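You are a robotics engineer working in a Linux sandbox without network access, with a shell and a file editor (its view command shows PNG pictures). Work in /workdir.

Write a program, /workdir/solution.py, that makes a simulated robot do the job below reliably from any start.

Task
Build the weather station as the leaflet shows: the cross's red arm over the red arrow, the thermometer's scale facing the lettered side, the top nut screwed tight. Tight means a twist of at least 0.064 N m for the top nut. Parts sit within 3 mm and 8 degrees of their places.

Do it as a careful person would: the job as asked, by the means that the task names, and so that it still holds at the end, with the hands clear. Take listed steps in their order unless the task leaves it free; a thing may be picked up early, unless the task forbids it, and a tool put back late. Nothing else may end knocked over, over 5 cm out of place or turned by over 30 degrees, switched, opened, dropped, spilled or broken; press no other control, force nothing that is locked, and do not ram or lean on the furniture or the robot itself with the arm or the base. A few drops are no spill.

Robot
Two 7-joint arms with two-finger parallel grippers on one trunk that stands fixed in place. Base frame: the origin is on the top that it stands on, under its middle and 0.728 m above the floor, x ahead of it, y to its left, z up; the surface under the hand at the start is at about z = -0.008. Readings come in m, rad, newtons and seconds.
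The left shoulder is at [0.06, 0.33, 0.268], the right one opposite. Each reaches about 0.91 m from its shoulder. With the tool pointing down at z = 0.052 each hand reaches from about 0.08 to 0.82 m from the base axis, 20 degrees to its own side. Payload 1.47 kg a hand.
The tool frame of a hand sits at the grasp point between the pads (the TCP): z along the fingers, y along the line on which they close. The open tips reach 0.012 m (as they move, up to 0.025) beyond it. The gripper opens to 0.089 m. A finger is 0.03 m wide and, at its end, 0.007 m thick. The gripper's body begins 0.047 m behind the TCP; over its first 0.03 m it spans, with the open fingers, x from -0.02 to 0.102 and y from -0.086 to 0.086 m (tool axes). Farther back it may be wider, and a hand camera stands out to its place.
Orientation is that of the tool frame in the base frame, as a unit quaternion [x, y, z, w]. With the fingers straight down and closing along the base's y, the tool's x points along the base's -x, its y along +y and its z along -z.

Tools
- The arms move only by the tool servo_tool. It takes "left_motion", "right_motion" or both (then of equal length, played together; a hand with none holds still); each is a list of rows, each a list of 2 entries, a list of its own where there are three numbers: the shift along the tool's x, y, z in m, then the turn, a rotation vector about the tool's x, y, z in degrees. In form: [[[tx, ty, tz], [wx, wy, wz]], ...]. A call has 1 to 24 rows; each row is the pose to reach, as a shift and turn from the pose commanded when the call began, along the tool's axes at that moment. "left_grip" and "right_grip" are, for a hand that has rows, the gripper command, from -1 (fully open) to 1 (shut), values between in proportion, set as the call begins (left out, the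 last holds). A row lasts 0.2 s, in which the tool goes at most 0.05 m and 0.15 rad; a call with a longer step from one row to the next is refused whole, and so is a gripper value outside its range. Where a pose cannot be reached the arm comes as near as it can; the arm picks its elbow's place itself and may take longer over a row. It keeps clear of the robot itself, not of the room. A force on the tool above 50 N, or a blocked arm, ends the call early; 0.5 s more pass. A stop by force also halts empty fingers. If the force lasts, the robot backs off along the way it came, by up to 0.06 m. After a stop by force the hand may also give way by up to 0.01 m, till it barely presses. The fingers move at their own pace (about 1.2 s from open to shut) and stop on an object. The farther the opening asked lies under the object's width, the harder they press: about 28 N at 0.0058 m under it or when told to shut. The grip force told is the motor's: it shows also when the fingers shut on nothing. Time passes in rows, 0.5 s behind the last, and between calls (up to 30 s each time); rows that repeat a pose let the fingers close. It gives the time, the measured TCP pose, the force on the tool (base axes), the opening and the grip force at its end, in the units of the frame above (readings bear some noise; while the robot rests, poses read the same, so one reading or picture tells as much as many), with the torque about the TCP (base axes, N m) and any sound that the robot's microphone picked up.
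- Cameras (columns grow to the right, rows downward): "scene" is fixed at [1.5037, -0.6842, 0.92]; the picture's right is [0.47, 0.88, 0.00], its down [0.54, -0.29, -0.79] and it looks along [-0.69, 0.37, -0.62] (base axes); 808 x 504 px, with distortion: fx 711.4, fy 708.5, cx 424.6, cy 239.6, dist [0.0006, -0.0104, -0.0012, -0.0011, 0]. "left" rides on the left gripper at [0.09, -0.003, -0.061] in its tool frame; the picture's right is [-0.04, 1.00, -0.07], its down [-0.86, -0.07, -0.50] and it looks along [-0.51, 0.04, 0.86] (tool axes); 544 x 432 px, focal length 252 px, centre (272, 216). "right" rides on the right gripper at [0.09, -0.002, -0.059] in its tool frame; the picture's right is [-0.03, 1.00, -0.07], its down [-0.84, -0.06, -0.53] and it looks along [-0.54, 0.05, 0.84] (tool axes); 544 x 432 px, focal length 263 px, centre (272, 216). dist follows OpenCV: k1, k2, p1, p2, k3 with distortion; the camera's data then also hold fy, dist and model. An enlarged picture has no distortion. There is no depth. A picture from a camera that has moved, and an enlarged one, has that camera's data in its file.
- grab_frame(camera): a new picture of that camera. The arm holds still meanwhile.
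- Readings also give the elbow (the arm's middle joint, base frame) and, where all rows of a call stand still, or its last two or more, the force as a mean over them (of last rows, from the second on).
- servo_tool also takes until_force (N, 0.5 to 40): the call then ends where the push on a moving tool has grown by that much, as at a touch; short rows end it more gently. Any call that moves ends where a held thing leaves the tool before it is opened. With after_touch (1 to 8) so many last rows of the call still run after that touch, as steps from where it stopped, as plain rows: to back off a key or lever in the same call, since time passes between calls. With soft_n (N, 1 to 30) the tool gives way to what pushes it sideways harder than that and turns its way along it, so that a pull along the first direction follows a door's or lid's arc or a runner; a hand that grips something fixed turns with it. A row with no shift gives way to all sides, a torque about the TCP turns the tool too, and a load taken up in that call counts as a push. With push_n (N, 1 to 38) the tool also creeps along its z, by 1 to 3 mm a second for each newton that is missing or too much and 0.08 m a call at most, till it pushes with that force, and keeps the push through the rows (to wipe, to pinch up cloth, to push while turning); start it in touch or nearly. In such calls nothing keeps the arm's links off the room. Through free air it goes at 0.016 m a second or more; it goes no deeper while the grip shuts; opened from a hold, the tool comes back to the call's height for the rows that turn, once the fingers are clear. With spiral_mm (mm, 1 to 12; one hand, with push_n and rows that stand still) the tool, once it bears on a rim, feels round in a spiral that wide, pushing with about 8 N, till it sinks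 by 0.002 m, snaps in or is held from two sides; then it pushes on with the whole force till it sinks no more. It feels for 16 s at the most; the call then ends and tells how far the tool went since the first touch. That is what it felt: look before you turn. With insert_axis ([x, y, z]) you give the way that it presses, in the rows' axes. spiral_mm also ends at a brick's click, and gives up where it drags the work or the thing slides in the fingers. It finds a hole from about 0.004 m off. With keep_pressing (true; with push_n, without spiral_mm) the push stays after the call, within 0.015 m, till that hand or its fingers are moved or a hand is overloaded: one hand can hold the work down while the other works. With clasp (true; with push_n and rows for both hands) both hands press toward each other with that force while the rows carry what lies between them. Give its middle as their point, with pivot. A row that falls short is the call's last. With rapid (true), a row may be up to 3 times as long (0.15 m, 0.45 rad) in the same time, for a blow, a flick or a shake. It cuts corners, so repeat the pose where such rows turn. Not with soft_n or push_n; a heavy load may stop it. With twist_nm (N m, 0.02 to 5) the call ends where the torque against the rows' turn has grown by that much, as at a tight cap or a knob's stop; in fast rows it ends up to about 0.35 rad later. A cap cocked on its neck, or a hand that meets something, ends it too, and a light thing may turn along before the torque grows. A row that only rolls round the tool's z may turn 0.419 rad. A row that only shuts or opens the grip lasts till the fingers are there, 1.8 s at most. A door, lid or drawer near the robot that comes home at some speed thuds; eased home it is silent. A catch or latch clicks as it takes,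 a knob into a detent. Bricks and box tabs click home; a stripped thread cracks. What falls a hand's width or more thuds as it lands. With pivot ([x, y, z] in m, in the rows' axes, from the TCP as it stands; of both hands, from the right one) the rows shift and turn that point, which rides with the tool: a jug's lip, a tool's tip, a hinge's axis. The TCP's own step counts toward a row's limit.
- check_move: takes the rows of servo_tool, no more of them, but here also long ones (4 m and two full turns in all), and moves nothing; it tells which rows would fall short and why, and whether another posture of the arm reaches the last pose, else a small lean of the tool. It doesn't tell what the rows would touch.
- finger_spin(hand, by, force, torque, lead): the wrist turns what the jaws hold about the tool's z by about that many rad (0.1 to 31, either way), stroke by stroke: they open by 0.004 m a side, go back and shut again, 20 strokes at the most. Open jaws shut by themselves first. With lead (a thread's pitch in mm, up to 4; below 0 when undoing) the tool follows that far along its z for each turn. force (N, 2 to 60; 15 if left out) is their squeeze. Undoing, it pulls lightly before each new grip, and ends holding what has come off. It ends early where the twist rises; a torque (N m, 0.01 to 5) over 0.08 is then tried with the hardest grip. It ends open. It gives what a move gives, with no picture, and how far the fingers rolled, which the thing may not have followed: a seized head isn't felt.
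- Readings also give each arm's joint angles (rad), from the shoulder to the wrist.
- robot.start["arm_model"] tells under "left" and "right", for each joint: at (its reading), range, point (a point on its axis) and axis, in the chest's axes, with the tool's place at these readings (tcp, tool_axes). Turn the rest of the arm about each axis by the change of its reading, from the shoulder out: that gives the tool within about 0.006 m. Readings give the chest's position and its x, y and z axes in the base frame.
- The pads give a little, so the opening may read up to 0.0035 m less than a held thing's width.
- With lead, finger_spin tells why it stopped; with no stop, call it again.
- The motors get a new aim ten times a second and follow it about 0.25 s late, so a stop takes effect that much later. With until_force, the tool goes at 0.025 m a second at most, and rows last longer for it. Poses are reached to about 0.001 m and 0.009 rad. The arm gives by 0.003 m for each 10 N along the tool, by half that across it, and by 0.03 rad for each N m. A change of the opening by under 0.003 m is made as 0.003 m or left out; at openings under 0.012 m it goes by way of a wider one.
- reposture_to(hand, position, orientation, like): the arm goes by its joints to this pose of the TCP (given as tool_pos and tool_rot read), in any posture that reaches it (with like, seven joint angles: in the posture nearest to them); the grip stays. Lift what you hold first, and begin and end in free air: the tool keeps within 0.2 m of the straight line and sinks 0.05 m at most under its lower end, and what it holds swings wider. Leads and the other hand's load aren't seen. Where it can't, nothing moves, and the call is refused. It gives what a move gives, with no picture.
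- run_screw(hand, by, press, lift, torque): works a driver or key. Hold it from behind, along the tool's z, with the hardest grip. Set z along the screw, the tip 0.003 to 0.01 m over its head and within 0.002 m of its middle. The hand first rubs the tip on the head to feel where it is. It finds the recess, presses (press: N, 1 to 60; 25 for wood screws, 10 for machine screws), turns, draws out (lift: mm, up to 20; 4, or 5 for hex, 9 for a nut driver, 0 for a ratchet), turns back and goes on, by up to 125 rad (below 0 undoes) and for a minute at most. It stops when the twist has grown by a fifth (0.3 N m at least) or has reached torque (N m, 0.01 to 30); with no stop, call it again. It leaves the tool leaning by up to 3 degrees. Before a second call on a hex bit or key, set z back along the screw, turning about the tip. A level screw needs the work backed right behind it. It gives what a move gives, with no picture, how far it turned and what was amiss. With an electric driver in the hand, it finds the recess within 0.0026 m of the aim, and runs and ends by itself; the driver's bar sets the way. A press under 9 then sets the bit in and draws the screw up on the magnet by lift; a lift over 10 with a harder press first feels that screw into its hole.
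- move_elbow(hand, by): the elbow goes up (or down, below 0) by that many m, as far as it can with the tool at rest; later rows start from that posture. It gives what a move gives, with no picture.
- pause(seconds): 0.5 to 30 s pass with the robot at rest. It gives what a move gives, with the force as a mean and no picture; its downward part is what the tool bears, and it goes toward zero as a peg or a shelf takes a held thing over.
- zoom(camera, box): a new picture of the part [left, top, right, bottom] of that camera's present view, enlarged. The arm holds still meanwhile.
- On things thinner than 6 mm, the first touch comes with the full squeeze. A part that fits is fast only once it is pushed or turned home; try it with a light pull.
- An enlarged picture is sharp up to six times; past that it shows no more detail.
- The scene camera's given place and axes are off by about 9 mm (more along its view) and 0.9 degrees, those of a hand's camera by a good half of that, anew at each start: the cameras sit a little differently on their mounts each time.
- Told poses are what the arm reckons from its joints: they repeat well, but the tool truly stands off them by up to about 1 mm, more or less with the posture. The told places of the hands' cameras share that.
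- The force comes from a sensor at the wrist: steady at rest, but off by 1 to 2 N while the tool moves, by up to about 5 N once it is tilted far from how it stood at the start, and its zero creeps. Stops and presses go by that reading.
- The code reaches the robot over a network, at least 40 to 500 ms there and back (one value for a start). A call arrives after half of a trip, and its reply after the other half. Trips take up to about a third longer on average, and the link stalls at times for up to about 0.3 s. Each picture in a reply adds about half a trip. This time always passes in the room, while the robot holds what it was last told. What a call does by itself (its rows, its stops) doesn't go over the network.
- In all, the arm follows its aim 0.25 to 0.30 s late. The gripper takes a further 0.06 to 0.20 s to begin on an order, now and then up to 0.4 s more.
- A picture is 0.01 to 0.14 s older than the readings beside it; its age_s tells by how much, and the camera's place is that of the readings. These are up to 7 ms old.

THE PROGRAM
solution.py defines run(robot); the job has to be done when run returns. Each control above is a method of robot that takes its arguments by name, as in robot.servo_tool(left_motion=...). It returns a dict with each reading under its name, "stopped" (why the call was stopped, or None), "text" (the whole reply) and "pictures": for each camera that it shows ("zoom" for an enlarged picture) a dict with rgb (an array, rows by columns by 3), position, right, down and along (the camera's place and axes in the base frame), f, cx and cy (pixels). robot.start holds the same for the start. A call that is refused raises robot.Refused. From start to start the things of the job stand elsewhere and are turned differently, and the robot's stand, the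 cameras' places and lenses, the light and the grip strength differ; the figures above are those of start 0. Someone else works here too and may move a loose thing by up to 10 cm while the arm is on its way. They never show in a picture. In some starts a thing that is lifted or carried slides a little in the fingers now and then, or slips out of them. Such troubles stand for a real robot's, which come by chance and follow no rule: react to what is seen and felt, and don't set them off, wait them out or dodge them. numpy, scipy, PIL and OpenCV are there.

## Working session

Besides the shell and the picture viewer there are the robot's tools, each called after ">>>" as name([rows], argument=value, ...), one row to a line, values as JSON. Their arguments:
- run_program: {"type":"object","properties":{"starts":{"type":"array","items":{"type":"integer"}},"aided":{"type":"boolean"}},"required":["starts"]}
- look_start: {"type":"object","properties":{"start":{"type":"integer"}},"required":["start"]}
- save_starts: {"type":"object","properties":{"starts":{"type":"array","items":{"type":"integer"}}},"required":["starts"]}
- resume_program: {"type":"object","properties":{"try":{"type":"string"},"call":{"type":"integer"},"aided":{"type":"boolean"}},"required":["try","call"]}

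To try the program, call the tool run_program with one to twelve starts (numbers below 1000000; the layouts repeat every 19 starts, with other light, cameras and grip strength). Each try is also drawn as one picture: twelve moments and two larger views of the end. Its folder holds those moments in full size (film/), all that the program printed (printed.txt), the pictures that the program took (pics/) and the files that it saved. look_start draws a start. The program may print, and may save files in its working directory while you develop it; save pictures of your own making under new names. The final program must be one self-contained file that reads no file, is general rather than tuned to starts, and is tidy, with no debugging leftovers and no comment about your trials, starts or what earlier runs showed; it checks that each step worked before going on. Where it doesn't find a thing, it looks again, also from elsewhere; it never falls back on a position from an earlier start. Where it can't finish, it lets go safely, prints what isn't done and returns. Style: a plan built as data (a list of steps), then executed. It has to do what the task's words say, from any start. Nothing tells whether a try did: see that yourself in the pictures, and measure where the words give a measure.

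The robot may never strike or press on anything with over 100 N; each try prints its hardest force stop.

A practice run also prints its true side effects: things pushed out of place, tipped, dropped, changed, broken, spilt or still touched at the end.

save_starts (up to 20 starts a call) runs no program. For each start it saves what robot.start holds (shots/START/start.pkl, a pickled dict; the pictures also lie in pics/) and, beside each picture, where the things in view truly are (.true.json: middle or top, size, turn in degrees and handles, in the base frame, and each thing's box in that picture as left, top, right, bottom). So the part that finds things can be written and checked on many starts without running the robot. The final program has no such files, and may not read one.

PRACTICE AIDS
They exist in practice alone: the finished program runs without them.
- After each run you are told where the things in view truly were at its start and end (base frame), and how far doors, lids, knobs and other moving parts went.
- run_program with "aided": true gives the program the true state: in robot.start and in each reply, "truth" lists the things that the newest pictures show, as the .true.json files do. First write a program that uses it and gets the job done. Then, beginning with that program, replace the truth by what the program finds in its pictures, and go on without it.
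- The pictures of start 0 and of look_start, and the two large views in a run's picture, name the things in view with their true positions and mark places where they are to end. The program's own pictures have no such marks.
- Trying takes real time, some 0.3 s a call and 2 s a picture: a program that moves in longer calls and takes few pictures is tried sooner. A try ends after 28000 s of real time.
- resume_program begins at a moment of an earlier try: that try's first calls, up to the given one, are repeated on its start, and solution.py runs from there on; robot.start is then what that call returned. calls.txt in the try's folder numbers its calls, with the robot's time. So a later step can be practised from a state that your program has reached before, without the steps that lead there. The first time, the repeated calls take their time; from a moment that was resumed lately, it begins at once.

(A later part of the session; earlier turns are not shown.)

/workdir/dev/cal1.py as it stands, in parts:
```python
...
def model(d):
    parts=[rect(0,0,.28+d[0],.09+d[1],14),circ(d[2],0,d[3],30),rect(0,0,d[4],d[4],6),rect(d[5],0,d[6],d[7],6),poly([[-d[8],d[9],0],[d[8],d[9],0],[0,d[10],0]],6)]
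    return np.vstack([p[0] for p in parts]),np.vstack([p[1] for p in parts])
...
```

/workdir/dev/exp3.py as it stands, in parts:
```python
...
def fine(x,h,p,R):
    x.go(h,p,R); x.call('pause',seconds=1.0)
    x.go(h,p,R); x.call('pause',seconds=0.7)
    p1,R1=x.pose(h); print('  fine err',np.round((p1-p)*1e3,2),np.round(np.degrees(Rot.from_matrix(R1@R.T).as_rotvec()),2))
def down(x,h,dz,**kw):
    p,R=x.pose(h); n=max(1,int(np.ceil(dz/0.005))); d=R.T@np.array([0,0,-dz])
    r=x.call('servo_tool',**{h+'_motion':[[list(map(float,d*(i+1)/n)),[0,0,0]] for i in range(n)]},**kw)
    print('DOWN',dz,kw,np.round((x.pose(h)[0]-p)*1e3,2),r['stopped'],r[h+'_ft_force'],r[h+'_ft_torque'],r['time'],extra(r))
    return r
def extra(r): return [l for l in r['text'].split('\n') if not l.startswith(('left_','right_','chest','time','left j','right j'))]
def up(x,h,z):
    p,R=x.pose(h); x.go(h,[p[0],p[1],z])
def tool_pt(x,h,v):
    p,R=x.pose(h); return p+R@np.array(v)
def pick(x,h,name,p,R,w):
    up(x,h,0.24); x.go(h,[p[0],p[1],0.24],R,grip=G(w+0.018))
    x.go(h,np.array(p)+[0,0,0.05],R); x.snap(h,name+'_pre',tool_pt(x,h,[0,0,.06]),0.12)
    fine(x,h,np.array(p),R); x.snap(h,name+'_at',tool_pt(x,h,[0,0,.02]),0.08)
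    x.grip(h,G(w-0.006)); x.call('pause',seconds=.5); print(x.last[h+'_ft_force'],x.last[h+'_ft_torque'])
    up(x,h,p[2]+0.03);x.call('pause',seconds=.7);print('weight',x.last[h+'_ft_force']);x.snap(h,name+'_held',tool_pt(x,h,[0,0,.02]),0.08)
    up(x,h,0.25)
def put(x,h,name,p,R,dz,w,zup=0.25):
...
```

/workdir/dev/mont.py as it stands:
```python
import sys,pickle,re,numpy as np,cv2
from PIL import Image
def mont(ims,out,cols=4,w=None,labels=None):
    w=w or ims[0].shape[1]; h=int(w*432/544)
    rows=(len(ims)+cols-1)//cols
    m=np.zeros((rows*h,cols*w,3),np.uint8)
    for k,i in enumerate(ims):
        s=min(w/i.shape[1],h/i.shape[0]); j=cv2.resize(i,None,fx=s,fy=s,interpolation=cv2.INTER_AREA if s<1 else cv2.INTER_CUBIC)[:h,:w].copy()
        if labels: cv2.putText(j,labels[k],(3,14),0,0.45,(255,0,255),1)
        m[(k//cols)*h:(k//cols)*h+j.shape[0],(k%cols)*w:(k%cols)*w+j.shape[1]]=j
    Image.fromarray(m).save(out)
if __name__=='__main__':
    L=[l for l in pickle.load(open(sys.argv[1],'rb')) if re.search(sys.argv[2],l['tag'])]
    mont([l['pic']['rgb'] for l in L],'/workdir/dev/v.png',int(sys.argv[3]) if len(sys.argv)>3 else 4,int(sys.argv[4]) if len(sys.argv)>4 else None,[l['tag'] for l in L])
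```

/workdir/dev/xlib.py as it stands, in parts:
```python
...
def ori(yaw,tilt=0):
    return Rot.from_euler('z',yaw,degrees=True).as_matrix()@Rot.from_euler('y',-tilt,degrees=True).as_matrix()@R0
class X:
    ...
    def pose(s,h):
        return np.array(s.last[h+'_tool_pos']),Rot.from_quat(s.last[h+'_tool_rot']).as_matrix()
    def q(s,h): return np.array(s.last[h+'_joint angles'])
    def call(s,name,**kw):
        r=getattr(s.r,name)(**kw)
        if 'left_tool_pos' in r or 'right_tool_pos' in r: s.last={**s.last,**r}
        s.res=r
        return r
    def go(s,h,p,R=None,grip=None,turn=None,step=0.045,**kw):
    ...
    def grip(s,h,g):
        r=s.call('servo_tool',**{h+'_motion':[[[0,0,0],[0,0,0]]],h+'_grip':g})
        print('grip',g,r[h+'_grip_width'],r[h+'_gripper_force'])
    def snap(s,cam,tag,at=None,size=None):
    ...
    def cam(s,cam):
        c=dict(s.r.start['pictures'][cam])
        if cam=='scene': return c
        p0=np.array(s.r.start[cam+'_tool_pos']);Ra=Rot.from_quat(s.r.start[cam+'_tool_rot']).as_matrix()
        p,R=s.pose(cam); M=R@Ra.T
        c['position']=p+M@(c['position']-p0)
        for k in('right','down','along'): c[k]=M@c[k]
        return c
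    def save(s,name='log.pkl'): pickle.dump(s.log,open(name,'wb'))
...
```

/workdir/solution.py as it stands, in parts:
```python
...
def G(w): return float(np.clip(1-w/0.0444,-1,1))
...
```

View /workdir/dev/v.png

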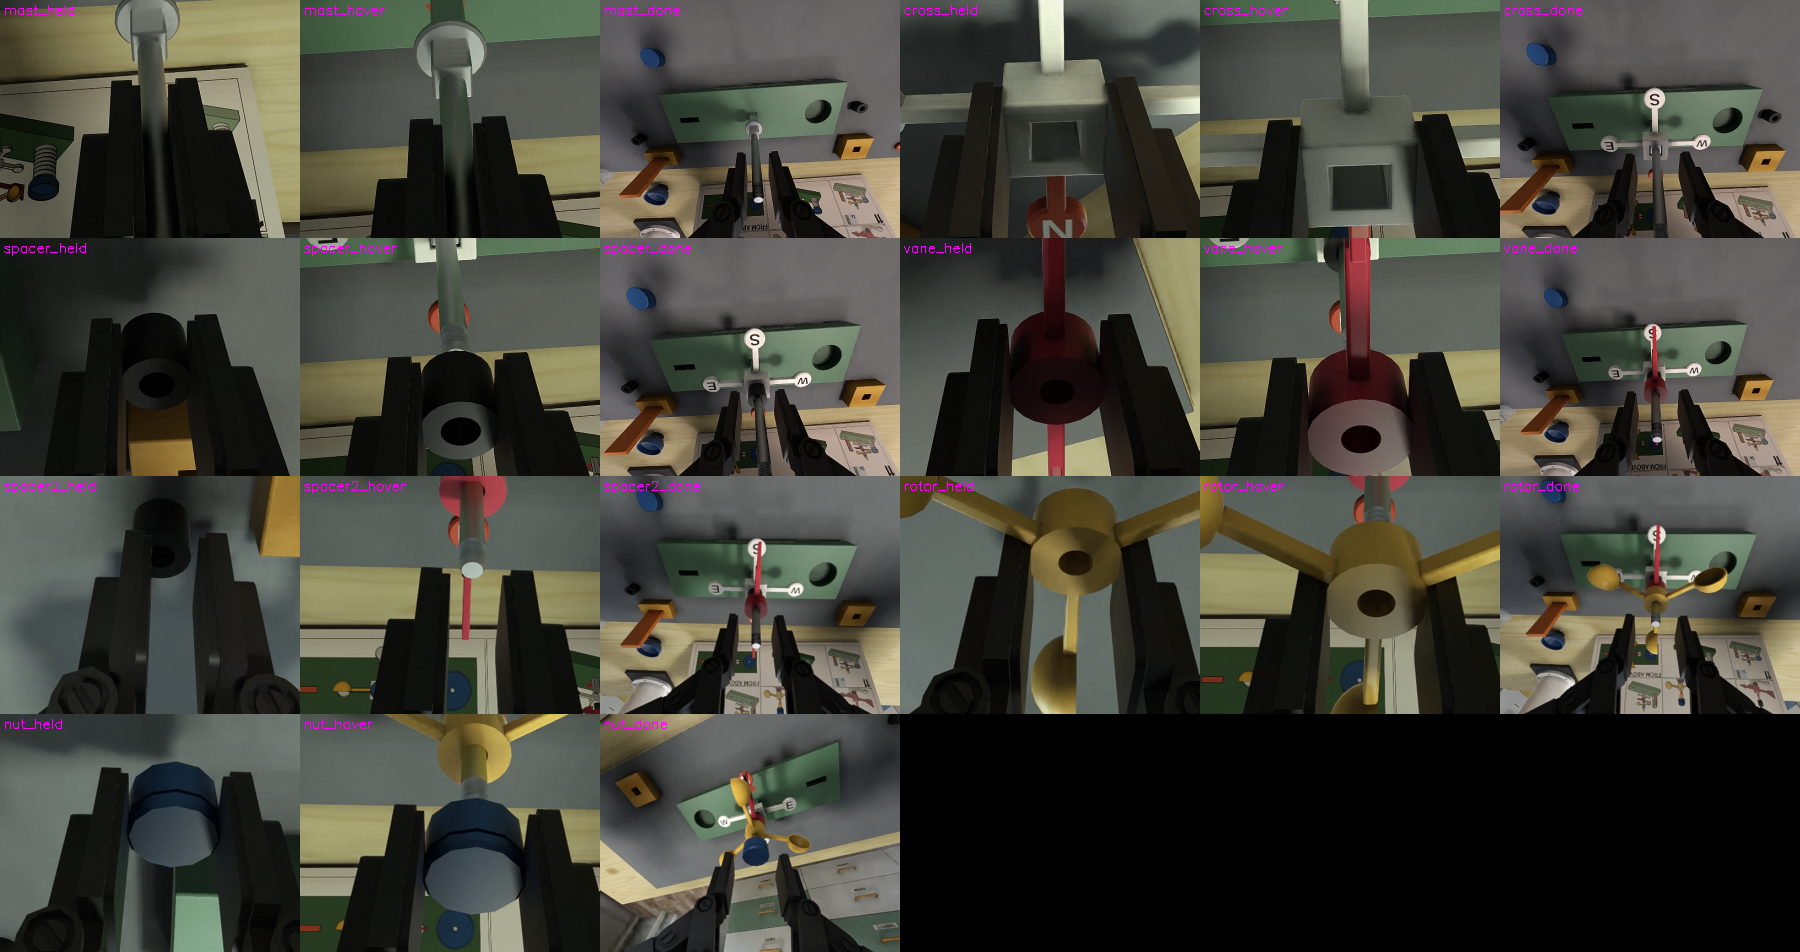

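View /workdir/runs/007_start16/film.png

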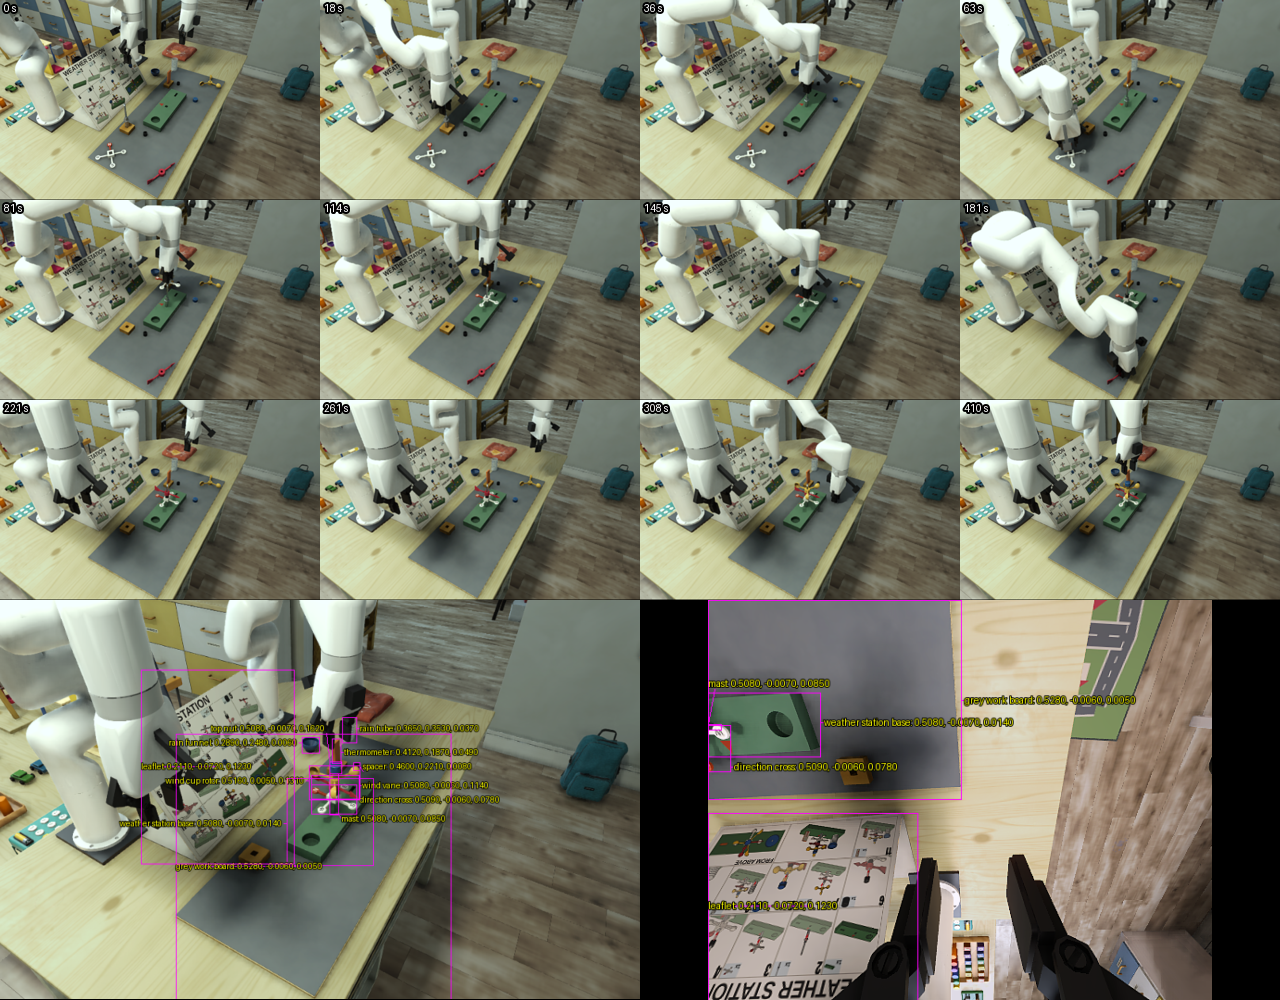

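```bash
cd /workdir
python3 - <<'E'
import pickle
L=pickle.load(open('runs/007_start16/log.pkl','rb'))
for l in L:
    if l['tag'] in('nut_done',): print({k:v for k,v in l['state'].items() if k not in('truth','arm_model')})
for l in L:
    if l['tag'].endswith(('_in','_done','_hoverfull')):
        print(l['tag'],[(t['name'][-5:],t['centre'],t['yaw'],t['tilt']) for t in l['state']['truth'] if t['name'] in('mast','direction cross')])
E
tail -12 runs/007_start16/calls.txt
```

```text
{'stopped': None, 'time': 408.3, 'left_tool_pos': [0.5093, -0.007, 0.2019], 'left_tool_rot': [0.178, 0.984, -0.003, 0.0], 'left_ft_force': [0.3, 0.1, -0.2], 'left_ft_torque': [-0.01, 0.04, 0.0], 'left_grip_width': 0.0381, 'left_gripper_force': 0.1, 'left_joint angles': [0.159, 0.377, 0.567, 1.693, -0.213, 1.134, -2.716], 'left_elbow': [0.2028, 0.279, 0.5241], 'right_tool_pos': [0.4495, -0.4192, 0.3306], 'right_tool_rot': [1.0, 0.004, 0.002, -0.005], 'right_ft_force': [-0.3, 0.3, -0.3], 'right_ft_torque': [-0.05, -0.03, -0.01], 'right_grip_width': 0.036, 'right_gripper_force': 0.0, 'right_joint angles': [0.021, -0.278, -0.216, 2.026, -0.049, 1.386, -0.185], 'right_elbow': [0.029, -0.342, 0.5642], 'chest position': [-0.0001, -0.0002, 0.2681], 'chest axes': [[1.0, 0.0, 0.0], [0.0, 1.0, 0.0], [0.0, 0.0, 1.0]], "left joints allow a turn about the tool's z of": [0.349, -5.934], "right joints allow a turn about the tool's z of": [3.316, -2.967], 'left_mean force': [0.23, 0.19, -0.35], 'right_mean force': [-0.19, 0.3, -0.28], 'stopped in row 8 (right hand)': "the force on the tool changed by as much as was asked; the commanded pose now lies on the row's line, as far along as the tool got", 'the right tool went since the first touch': [0.001, -0.004, -0.0494], 'stopped in row 20 (right hand)': "the force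 on the tool changed by as much as was asked; the commanded pose now lies on the row's line, as far along as the tool got", 'stopped in row 19 (right hand)': "the force on the tool changed by as much as was asked; the commanded pose now lies on the row's line, as far along as the tool got", 'stopped in row 6 (right hand)': "the force on the tool changed by as much as was asked; the commanded pose now lies on the row's line, as far along as the tool got", 'stopped in row 3 (right hand)': 'it sank and bears again, or is held from two sides; the commanded pose is now the measured one', 'stopped in row 13 (left hand)': "the force on the tool changed by as much as was asked; the commanded pose now lies on the row's line, as far along as the tool got", 'stopped in row 4 (left hand)': "the force on the tool changed by as much as was asked; the commanded pose now lies on the row's line, as far along as the tool got", 'the left tool went since the first touch': [-0.0002, -0.0007, -0.0039], 'fingers rolled': 19.199, 'strokes': 7}
mast_hoverfull [('mast', [0.508, -0.006, 0.117], -89.0, 1), ('cross', [0.449, -0.351, 0.008], 47.0, 0)]
mast_in [('mast', [0.508, -0.006, 0.085], -89.0, 0), ('cross', [0.449, -0.351, 0.008], 47.0, 0)]
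mast_done [('mast', [0.509, -0.006, 0.085], -89.0, 0), ('cross', [0.449, -0.351, 0.008], 47.0, 0)]
cross_hoverfull [('mast', [0.509, -0.006, 0.085], -89.0, 0), ('cross', [0.508, -0.005, 0.177], 90.0, 0)]
cross_in [('mast', [0.508, -0.007, 0.085], -90.0, 1), ('cross', [0.507, -0.007, 0.087], 90.0, 0)]
cross_done [('mast', [0.508, -0.006, 0.085], -89.0, 0), ('cross', [0.508, -0.006, 0.078], 91.0, 0)]
spacer_hoverfull [('mast', [0.508, -0.006, 0.085], -89.0, 0), ('cross', [0.508, -0.006, 0.078], 91.0, 0)]
spacer_in [('mast', [0.511, -0.005, 0.085], -89.0, 2), ('cross', [0.511, -0.006, 0.077], 91.0, 2)]
spacer_done [('mast', [0.508, -0.007, 0.085], -89.0, 0), ('cross', [0.509, -0.007, 0.078], 91.0, 0)]
vane_hoverfull [('mast', [0.508, -0.007, 0.085], -89.0, 0), ('cross', [0.509, -0.007, 0.078], 91.0, 0)]
vane_in [('mast', [0.509, -0.008, 0.085], -89.0, 1), ('cross', [0.509, -0.008, 0.078], 91.0, 1)]
vane_done [('mast', [0.509, -0.007, 0.085], -89.0, 0), ('cross', [0.509, -0.007, 0.078], 91.0, 0)]
spacer2_hoverfull [('mast', [0.509, -0.007, 0.085], -89.0, 0), ('cross', [0.509, -0.007, 0.078], 91.0, 0)]
spacer2_in [('mast', [0.509, -0.006, 0.085], -89.0, 0), ('cross', [0.509, -0.006, 0.078], 91.0, 0)]
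spacer2_done [('mast', [0.509, -0.007, 0.085], -89.0, 0), ('cross', [0.509, -0.007, 0.078], 91.0, 0)]
rotor_hoverfull [('mast', [0.509, -0.007, 0.085], -89.0, 0), ('cross', [0.509, -0.007, 0.078], 91.0, 0)]
rotor_in [('mast', [0.509, -0.007, 0.085], -89.0, 0), ('cross', [0.509, -0.007, 0.078], 91.0, 0)]
rotor_done [('mast', [0.509, -0.007, 0.085], -89.0, 0), ('cross', [0.509, -0.007, 0.078], 91.0, 0)]
nut_hoverfull [('mast', [0.509, -0.007, 0.085], -89.0, 0), ('cross', [0.509, -0.007, 0.078], 91.0, 0)]
nut_in [('mast', [0.509, -0.007, 0.085], -86.0, 0), ('cross', [0.509, -0.007, 0.077], 94.0, 0)]
nut_done [('mast', [0.508, -0.007, 0.085], -92.0, 0), ('cross', [0.509, -0.006, 0.078], 87.0, 0)]
194 318.6 s pause
195 319.6 s servo_tool
196 321.1 s pause
197 321.3 s zoom
198 321.7 s grab_frame
199 323.4 s servo_tool
200 340.8 s servo_tool
201 341.1 s grab_frame
202 407.3 s finger_spin
203 408.3 s servo_tool
204 408.6 s grab_frame
205 409.9 s servo_tool
```

```bash
cd /workdir; sed -n 112,122p runs/007_start16/calls.txt; cat > dev/exp4.py <<'E'
import sys,io,contextlib; sys.path.insert(0,'/workdir/dev')
from exp3 import *
def tr(x,*names):
    x.snap('scene','s')
    print('TRUTH',[(t['name'][-6:],t['centre'],t.get('yaw'),t.get('tilt')) for t in x.res['truth'] if any(n in t['name'] for n in names)])
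def push(x,h,n):
    p=x.pose(h)[0]
    r=x.call('servo_tool',**{h+'_motion':[[[0,0,0],[0,0,0]]]*8},push_n=n)
    print('PUSH',n,np.round((x.pose(h)[0]-p)*1e3,2),r['stopped'],r[h+'_ft_force'],extra(r))
def run(robot):
  with open('out.txt','w') as f, contextlib.redirect_stdout(f):
    x=X(robot)
    st=pickle.load(open('/workdir/shots/16/start.pkl','rb'))
    class Rb: start=st
    x.cam=lambda c,x0=x: X.cam(type('o',(),dict(r=Rb,pose=staticmethod(x0.pose)))(),c)
    try:
        x.call('pause',seconds=.5)
        x.go('right',[0.45,-0.42,0.33]); x.go('left',[0.5,0.25,0.25],ori(180))
        H=np.array([.5086,-.0065]);z0=.070
        pick(x,'left','spacer2',[.46,.221,.007+.025],ori(180),.018)
        put(x,'left','spacer2',[*H,z0+.048+.007+.025],ori(180),0.044,.018)
        e=np.array([np.cos(np.radians(109)),np.sin(np.radians(109))]); hub=np.array([.609,.334])-.013*e
        e2=np.array([np.cos(np.radians(229)),np.sin(np.radians(229))])
        pick(x,'left','rotor',[*(hub+.011*e2),.006+.025],ori(229),.024)
        put(x,'left','rotor',[*(H+[-.011,0]),z0+.064+.006+.025],ori(180),0.028,.024)
        pick(x,'left','nut',[.601,.137,.005+.025],ori(180),.026)
        x.go('left',[*H,.25],ori(180)); fine(x,'left',np.array([*H,.21]),ori(180)); x.snap('left','nut_hover',tool_pt(x,'left',[0,0,.035]),0.08)
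        down(x,'left',0.025,until_force=3); print('z',x.pose('left')[0]); tr(x,'nut','rotor')
        for k in range(3):
            r=x.call('finger_spin',hand='left',by=25,torque=0.1,lead=1.25)
            print(r['text']); tr(x,'nut','rotor','cross','mast','vane')
            if r['stopped']: break
        up(x,'left',.21);x.snap('left','nut_done',[*H,.15],.1)
        pick(x,'left','tube',[.365,.353,.075-.025+.024],ori(180),.040)
        T=H+.105*np.array([-np.cos(np.radians(91)),-np.sin(np.radians(91))])
        put(x,'left','tube',[*T,.010+.075-.025+.024],ori(180),0.022,.040)
        pick(x,'left','funnel',[.289,.248,-.009+.019+.022],ori(180),.055)
        put(x,'left','funnel',[*T,.077+.019+.022],ori(180),0.012,.055)
        pick(x,'left','thermometer',[.415,.187,.094-.022+.025],ori(271),.008)
        T=H+.105*np.array([np.cos(np.radians(91)),np.sin(np.radians(91))])
        put(x,'left','thermometer',[*T,.100-.022+.025],ori(91),0.022,.008)
        tr(x,'')
    finally:
        x.save()
E
cp dev/exp4.py solution.py; grep -n -B3 -A3 'grab_frame' runs/007_start16/calls.txt | sed -n 60,85p
```

```text
112 197.9 s servo_tool
113 209.6 s servo_tool
114 209.9 s grab_frame
115 211.5 s servo_tool
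116 212.5 s servo_tool
117 212.7 s grab_frame
118 214.3 s servo_tool
119 217.1 s servo_tool
120 220.4 s servo_tool
121 221.4 s servo_tool
122 224.7 s servo_tool
142:142 249.1 s grab_frame
143-143 252.9 s servo_tool
144:144 253.2 s grab_frame
145-145 254.7 s servo_tool
146-146 255.8 s servo_tool
147:147 256.0 s grab_frame
148-148 257.4 s servo_tool
149-149 258.4 s servo_tool
150-150 260.8 s servo_tool
--
167-167 285.0 s servo_tool
168-168 286.4 s pause
169-169 286.8 s zoom
170:170 287.1 s grab_frame
171-171 290.7 s servo_tool
172:172 291.0 s grab_frame
173-173 292.5 s servo_tool
174-174 293.5 s servo_tool
175:175 293.8 s grab_frame
176-176 295.1 s servo_tool
177-177 296.1 s servo_tool
178-178 297.8 s servo_tool
--
195-195 319.6 s servo_tool
196-196 321.1 s pause
197-197 321.3 s zoom
```

>>> resume_program(try="007_start16", call=118, aided=true)

```text
start 16: the program ran to its end; ended at 597 s after 177 calls; force stops 0; side effects: none; picture: runs/008_start16/film.png
truly, at the start (base frame, m): mast middle [0.422, -0.208, 0.079], turned -89.0 degrees; direction cross middle [0.449, -0.351, 0.008], turned 47.0 degrees; spacer middle [0.507, -0.192, 0.008], turned -74.0 degrees; wind vane middle [0.662, -0.316, 0.013], turned 71.0 degrees; spacer middle [0.46, 0.221, 0.008], turned 68.0 degrees; wind cup rotor middle [0.609, 0.334, 0.013], turned 109.0 degrees; rain tube middle [0.365, 0.353, 0.037], turned -106.0 degrees; rain funnel middle [0.289, 0.248, 0.006], turned -102.0 degrees; thermometer middle [0.415, 0.187, 0.049], turned -89.0 degrees; top nut middle [0.601, 0.137, 0.008], turned -31.0 degrees; leaflet middle [0.211, -0.072, 0.123], turned 93.0 degrees; weather station base middle [0.508, -0.006, 0.014], turned 91.0 degrees;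 grey work board middle [0.528, -0.006, 0.005], turned 91.0 degrees; orange t-shirt middle [0.286, 0.582, 0.001], its own corners (two of the hem, then the upper outer ends) [[0.256, 0.691, 0.004], [0.332, 0.691, -0.002], [0.352, 0.613, 0.0], [0.222, 0.61, 0.001]], the middle of its top edge [0.279, 0.693, 0.0], 28% lying open
truly, at the end (base frame, m): mast middle [0.509, -0.007, 0.085], turned -89.0 degrees; direction cross middle [0.509, -0.007, 0.078], turned 91.0 degrees; spacer middle [0.509, -0.006, 0.093], turned -68.0 degrees; wind vane middle [0.509, -0.007, 0.114], turned 0.0 degrees; spacer middle [0.508, -0.007, 0.125], turned 68.0 degrees; wind cup rotor middle [0.515, 0.007, 0.147], turned 64.0 degrees; rain tube middle [0.511, -0.111, 0.047], turned -105.0 degrees; rain funnel middle [0.511, -0.111, 0.09], turned -102.0 degrees; thermometer middle [0.507, 0.098, 0.055], turned 91.0 degrees; top nut middle [0.509, -0.007, 0.159], turned -32.0 degrees; weather station base middle [0.508, -0.007, 0.014], turned 91.0 degrees; grey work board middle [0.528, -0.006, 0.005], turned 91.0 degrees; leaflet middle [0.211, -0.072, 0.123], turned 93.0 degrees
```

```bash
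cd /workdir; grep -v -E '^(go |right|chest|left_(elb|joint|ft_force)|\[\]|weight|  fine)' runs/008_start16/out.txt | cut -c1-300;python3 dev/mont.py runs/008_start16/log.pkl '^(nut|tube|funnel|thermo).*_(held|hover|done)$' 6 300
```

```text
grip 0.7297297297297298 0.0163 16.8
[0.2, 0.2, 0.1] [-0.04, 0.02, 0.0]
DOWN 0.061 {'until_force': 4} [ -0.1  -0.2 -25.8] stopped in row 7 (left hand): the force on the tool changed by as much as was asked; the commanded pose now lies on the row's line, as far along as the tool got [0.1, 0.1, 0.5] [-0.02, 0.02, 0.01] 251.1 ["stopped in row 7 (left hand): the force on th
SPIRAL [ 0.1 -0.9  0.5] stopped in row 3 (left hand): it sank and bears again, or is held from two sides; the commanded pose is now the measured one 256.8 ['the left tool went since the first touch: [-0.0017, -0.0002, -0.0333]', 'stopped in row 3 (left hand): it sank and bears again, or is held from
grip 0.32432432432432434 0.0299 0.0
[('weather station base', [0.508, -0.007, 0.014], 91.0, 0)]
grip 0.5945945945945945 0.0231 15.8
[0.1, 0.2, 0.2] [-0.04, 0.01, 0.0]
DOWN 0.045 {'until_force': 4} [  0.7  -0.5 -26.1] stopped in row 8 (left hand): the force on the tool changed by as much as was asked; the commanded pose now lies on the row's line, as far along as the tool got [0.1, 0.3, 0.9] [-0.05, 0.01, 0.0] 291.3 ["stopped in row 8 (left hand): the force on the
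SPIRAL [ 3.   0.1 -0.8] stopped in row 3 (left hand): it sank and bears again, or is held from two sides; the commanded pose is now the measured one 295.6 ['the left tool went since the first touch: [0.0015, 0.0003, -0.0176]', 'stopped in row 3 (left hand): it sank and bears again, or is held from t
grip 0.18918918918918914 0.0364 0.0
[('wind cup rotor', [0.516, 0.006, 0.147], 61.0, 0), ('weather station base', [0.508, -0.007, 0.014], 91.0, 0)]
grip 0.5495495495495497 0.0258 16.3
[0.1, 0.2, 0.1] [-0.04, 0.02, 0.01]
DOWN 0.025 {'until_force': 3} [  0.6  -0.6 -21.3] stopped in row 5 (left hand): the force on the tool changed by as much as was asked; the commanded pose now lies on the row's line, as far along as the tool got [0.1, 0.1, 0.7] [-0.04, -0.06, 0.01] 327.9 ["stopped in row 5 (left hand): the force on t
z [ 0.5091 -0.0073  0.1886]
TRUTH [(' rotor', [0.516, 0.005, 0.147], 61.0, 0), ('op nut', [0.509, -0.007, 0.166], -31.0, 0)]
time: 393.9
left_tool_pos: [0.5079, -0.0077, 0.1855]
left_tool_rot: [0.178, 0.984, -0.002, 0.003]
left_mean force: [0.19, 0.14, 0.02]
left_ft_torque: [-0.02, 0.03, 0.0]
left_grip_width: 0.0384
left_gripper_force: 0.0
fingers rolled: 19.199
strokes: 7
TRUTH [('mast', [0.508, -0.007, 0.085], -93.0, 0), (' cross', [0.509, -0.007, 0.078], 87.0, 0), ('d vane', [0.509, -0.007, 0.114], -3.0, 0), (' rotor', [0.517, 0.005, 0.147], 57.0, 0), ('op nut', [0.508, -0.007, 0.162], -49.0, 0)]
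time: 457.6
left_tool_pos: [0.5082, -0.0065, 0.1823]
left_tool_rot: [0.349, 0.937, 0.003, 0.003]
left_mean force: [0.28, 0.37, -0.04]
left_ft_torque: [-0.04, 0.03, -0.01]
left_grip_width: 0.0384
left_gripper_force: 0.0
fingers rolled: 16.057
strokes: 6
TRUTH [('mast', [0.508, -0.007, 0.085], -92.0, 0), (' cross', [0.509, -0.007, 0.078], 88.0, 0), ('d vane', [0.509, -0.007, 0.114], -3.0, 0), (' rotor', [0.517, 0.005, 0.147], 57.0, 0), ('op nut', [0.508, -0.007, 0.159], 112.0, 0)]
time: 483.6
left_tool_pos: [0.509, -0.0058, 0.1822]
left_tool_rot: [-0.379, 0.926, 0.0, 0.002]
left_mean force: [0.38, 0.4, 0.24]
left_ft_torque: [-0.06, 0.06, 0.0]
left_grip_width: 0.0384
left_gripper_force: 0.0
fingers rolled: 2.409
strokes: 3
stopped: the twist at the wrist rose to the torque asked for
TRUTH [('mast', [0.509, -0.006, 0.085], -89.0, 0), (' cross', [0.509, -0.007, 0.078], 91.0, 0), ('d vane', [0.509, -0.007, 0.114], 0.0, 0), (' rotor', [0.516, 0.005, 0.147], 60.0, 0), ('op nut', [0.509, -0.006, 0.159], -32.0, 0)]
grip 0.23423423423423417 0.0391 16.0
[0.4, 0.3, 0.2] [-0.04, 0.05, 0.0]
DOWN 0.039 {'until_force': 4} [  0.5   0.6 -36.4] None [-0.6, 0.3, 3.1] [0.06, 0.13, -0.01] 518.1 []
grip -0.1711711711711712 0.0517 0.1
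[('rain tube', [0.511, -0.111, 0.047], -105.0, 0), ('weather station base', [0.508, -0.007, 0.014], 91.0, 0)]
grip -0.10360360360360366 0.0541 16.4
[0.3, 0.1, 0.2] [-0.02, 0.05, 0.0]
DOWN 0.028999999999999998 {'until_force': 4} [  0.2  -0.6 -29.5] None [0.3, 0.2, 0.4] [-0.02, 0.06, 0.01] 554.3 []
grip -0.5090090090090091 0.0673 0.0
[('rain funnel', [0.511, -0.111, 0.09], -102.0, 0), ('weather station base', [0.508, -0.007, 0.014], 91.0, 0)]
grip 0.954954954954955 0.0082 21.5
[0.3, 0.0, 0.1] [0.0, 0.06, 0.0]
DOWN 0.039 {'until_force': 4} [  0.8  -0.3 -37. ] None [-0.3, 0.6, 3.2] [-0.01, 0.07, -0.01] 592.1 []
grip 0.5495495495495495 0.0201 0.0
[('thermometer', [0.507, 0.098, 0.055], 91.0, 0), ('weather station base', [0.508, -0.007, 0.014], 91.0, 0)]
TRUTH [('mast', [0.509, -0.007, 0.085], -89.0, 0), (' cross', [0.509, -0.007, 0.078], 91.0, 0), ('spacer', [0.509, -0.006, 0.093], -68.0, 0), ('d vane', [0.509, -0.007, 0.114], 0.0, 0), ('spacer', [0.508, -0.007, 0.125], 68.0, 0), (' rotor', [0.515, 0.007, 0.147], 64.0, 0), ('n tube', [0.511, -0.111
```

View /workdir/dev/v.png

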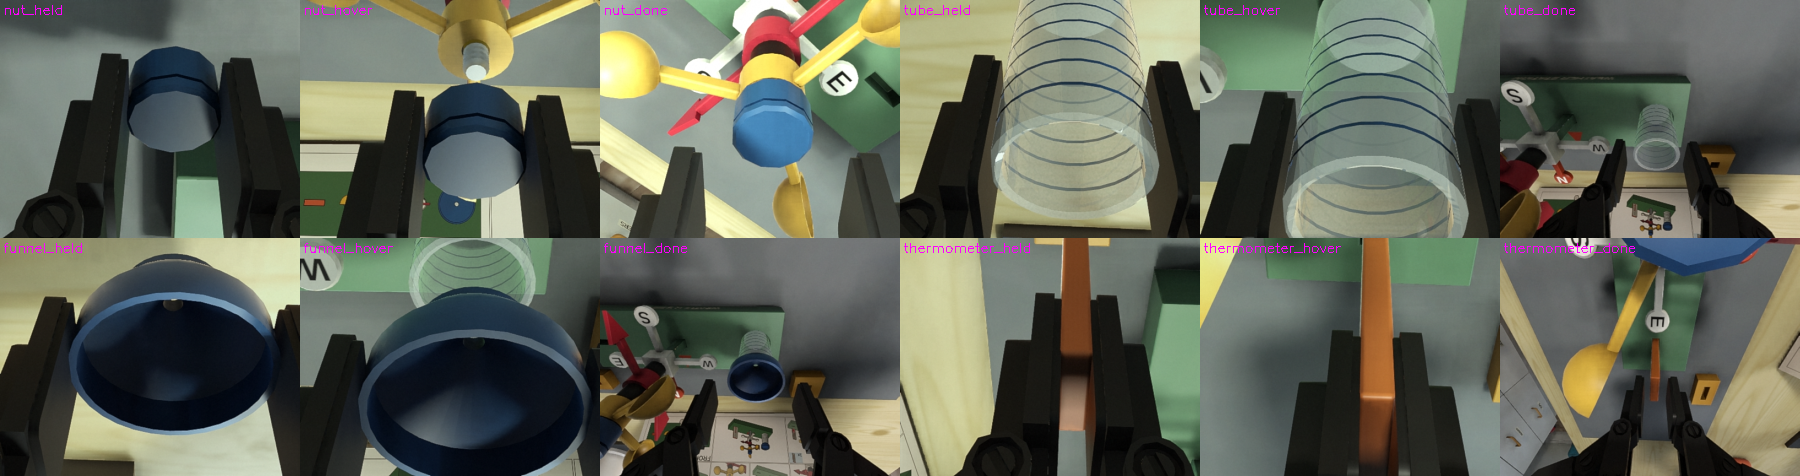

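```bash
cd /workdir
cat > dev/exp5.py <<'E'
import sys,io,contextlib; sys.path.insert(0,'/workdir/dev')
from exp4 import *
def run(robot):
  with open('out.txt','w') as f, contextlib.redirect_stdout(f):
    x=X(robot); h='left'
    x.call('pause',seconds=.5)
    H=np.array([.5086,-.0065])
    x.go(h,[*H,.25],ori(180)); x.call('pause',seconds=2)
    p0,Ra=x.pose(h); c=np.zeros(3)
    for d in ([0,0,-.02],[0,0,-.005],[.0003,0,0],[.0003,0,0],[.0005,0,0],[-.0005,0,0],[-.0005,0,0],[0,.0005,0],[0,.0005,0],[0,-.001,0],[0,0,-.005],[0,0,.03],[0,.05,0],[0,-.05,0]):
        c+=d; x.call('servo_tool',left_motion=[[list(map(float,Ra.T@np.array(d)*k)),[0,0,0]] for k in(.5,1)]); e=[np.round((x.pose(h)[0]-p0-c)*1e3,1).tolist()]
        for k in range(3): x.call('pause',seconds=.5 if k<2 else 2); e.append(np.round((x.pose(h)[0]-p0-c)*1e3,1).tolist())
        print(np.array(d)*1e3,e,np.round(np.degrees(Rot.from_matrix(x.pose(h)[1]@Ra.T).as_rotvec()),1))
    print(x.q(h),x.last['left_elbow']); r=x.call('move_elbow',hand=h,by=0.1); print(x.q(h),x.last['left_elbow'],extra(r),r['time'])
    x.go(h,[.55,.1,.25]); print(x.last['left_elbow']); x.go(h,[*H,.25],grip=G(.04)); print(x.last['left_elbow'])
    r=robot.check_move(left_motion=[[[0,0,0.05],[0,0,0]],[[0.4,0,0.05],[0,0,0]]]); print(r)
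    r=robot.check_move(left_motion=[[[0,0,0.05],[0,0,0]]]); print(r)
    fine(x,h,np.array([*H,.1822]),ori(180)); x.grip(h,1); x.call('pause',seconds=1); print(x.last['left_ft_torque'],x.last['left_gripper_force'])
    for k in range(9):
        x.call('servo_tool',left_motion=[[[0,0,0],[0,0,-2.0]]]*3); print('undo',2*k+2,x.last['left_ft_torque'],end='; ')
    tr(x,'nut','cross','mast')
    for tq in(.1,.13,.18,.25,.35,.5):
        r=x.call('finger_spin',hand=h,by=8,torque=tq,lead=1.25); print(tq,extra(r)); tr(x,'nut','cross','mast')
E
cp dev/exp5.py solution.py; tail -2 runs/008_start16/calls.txt
```

```text
294 596.9 s servo_tool
295 597.1 s grab_frame
```

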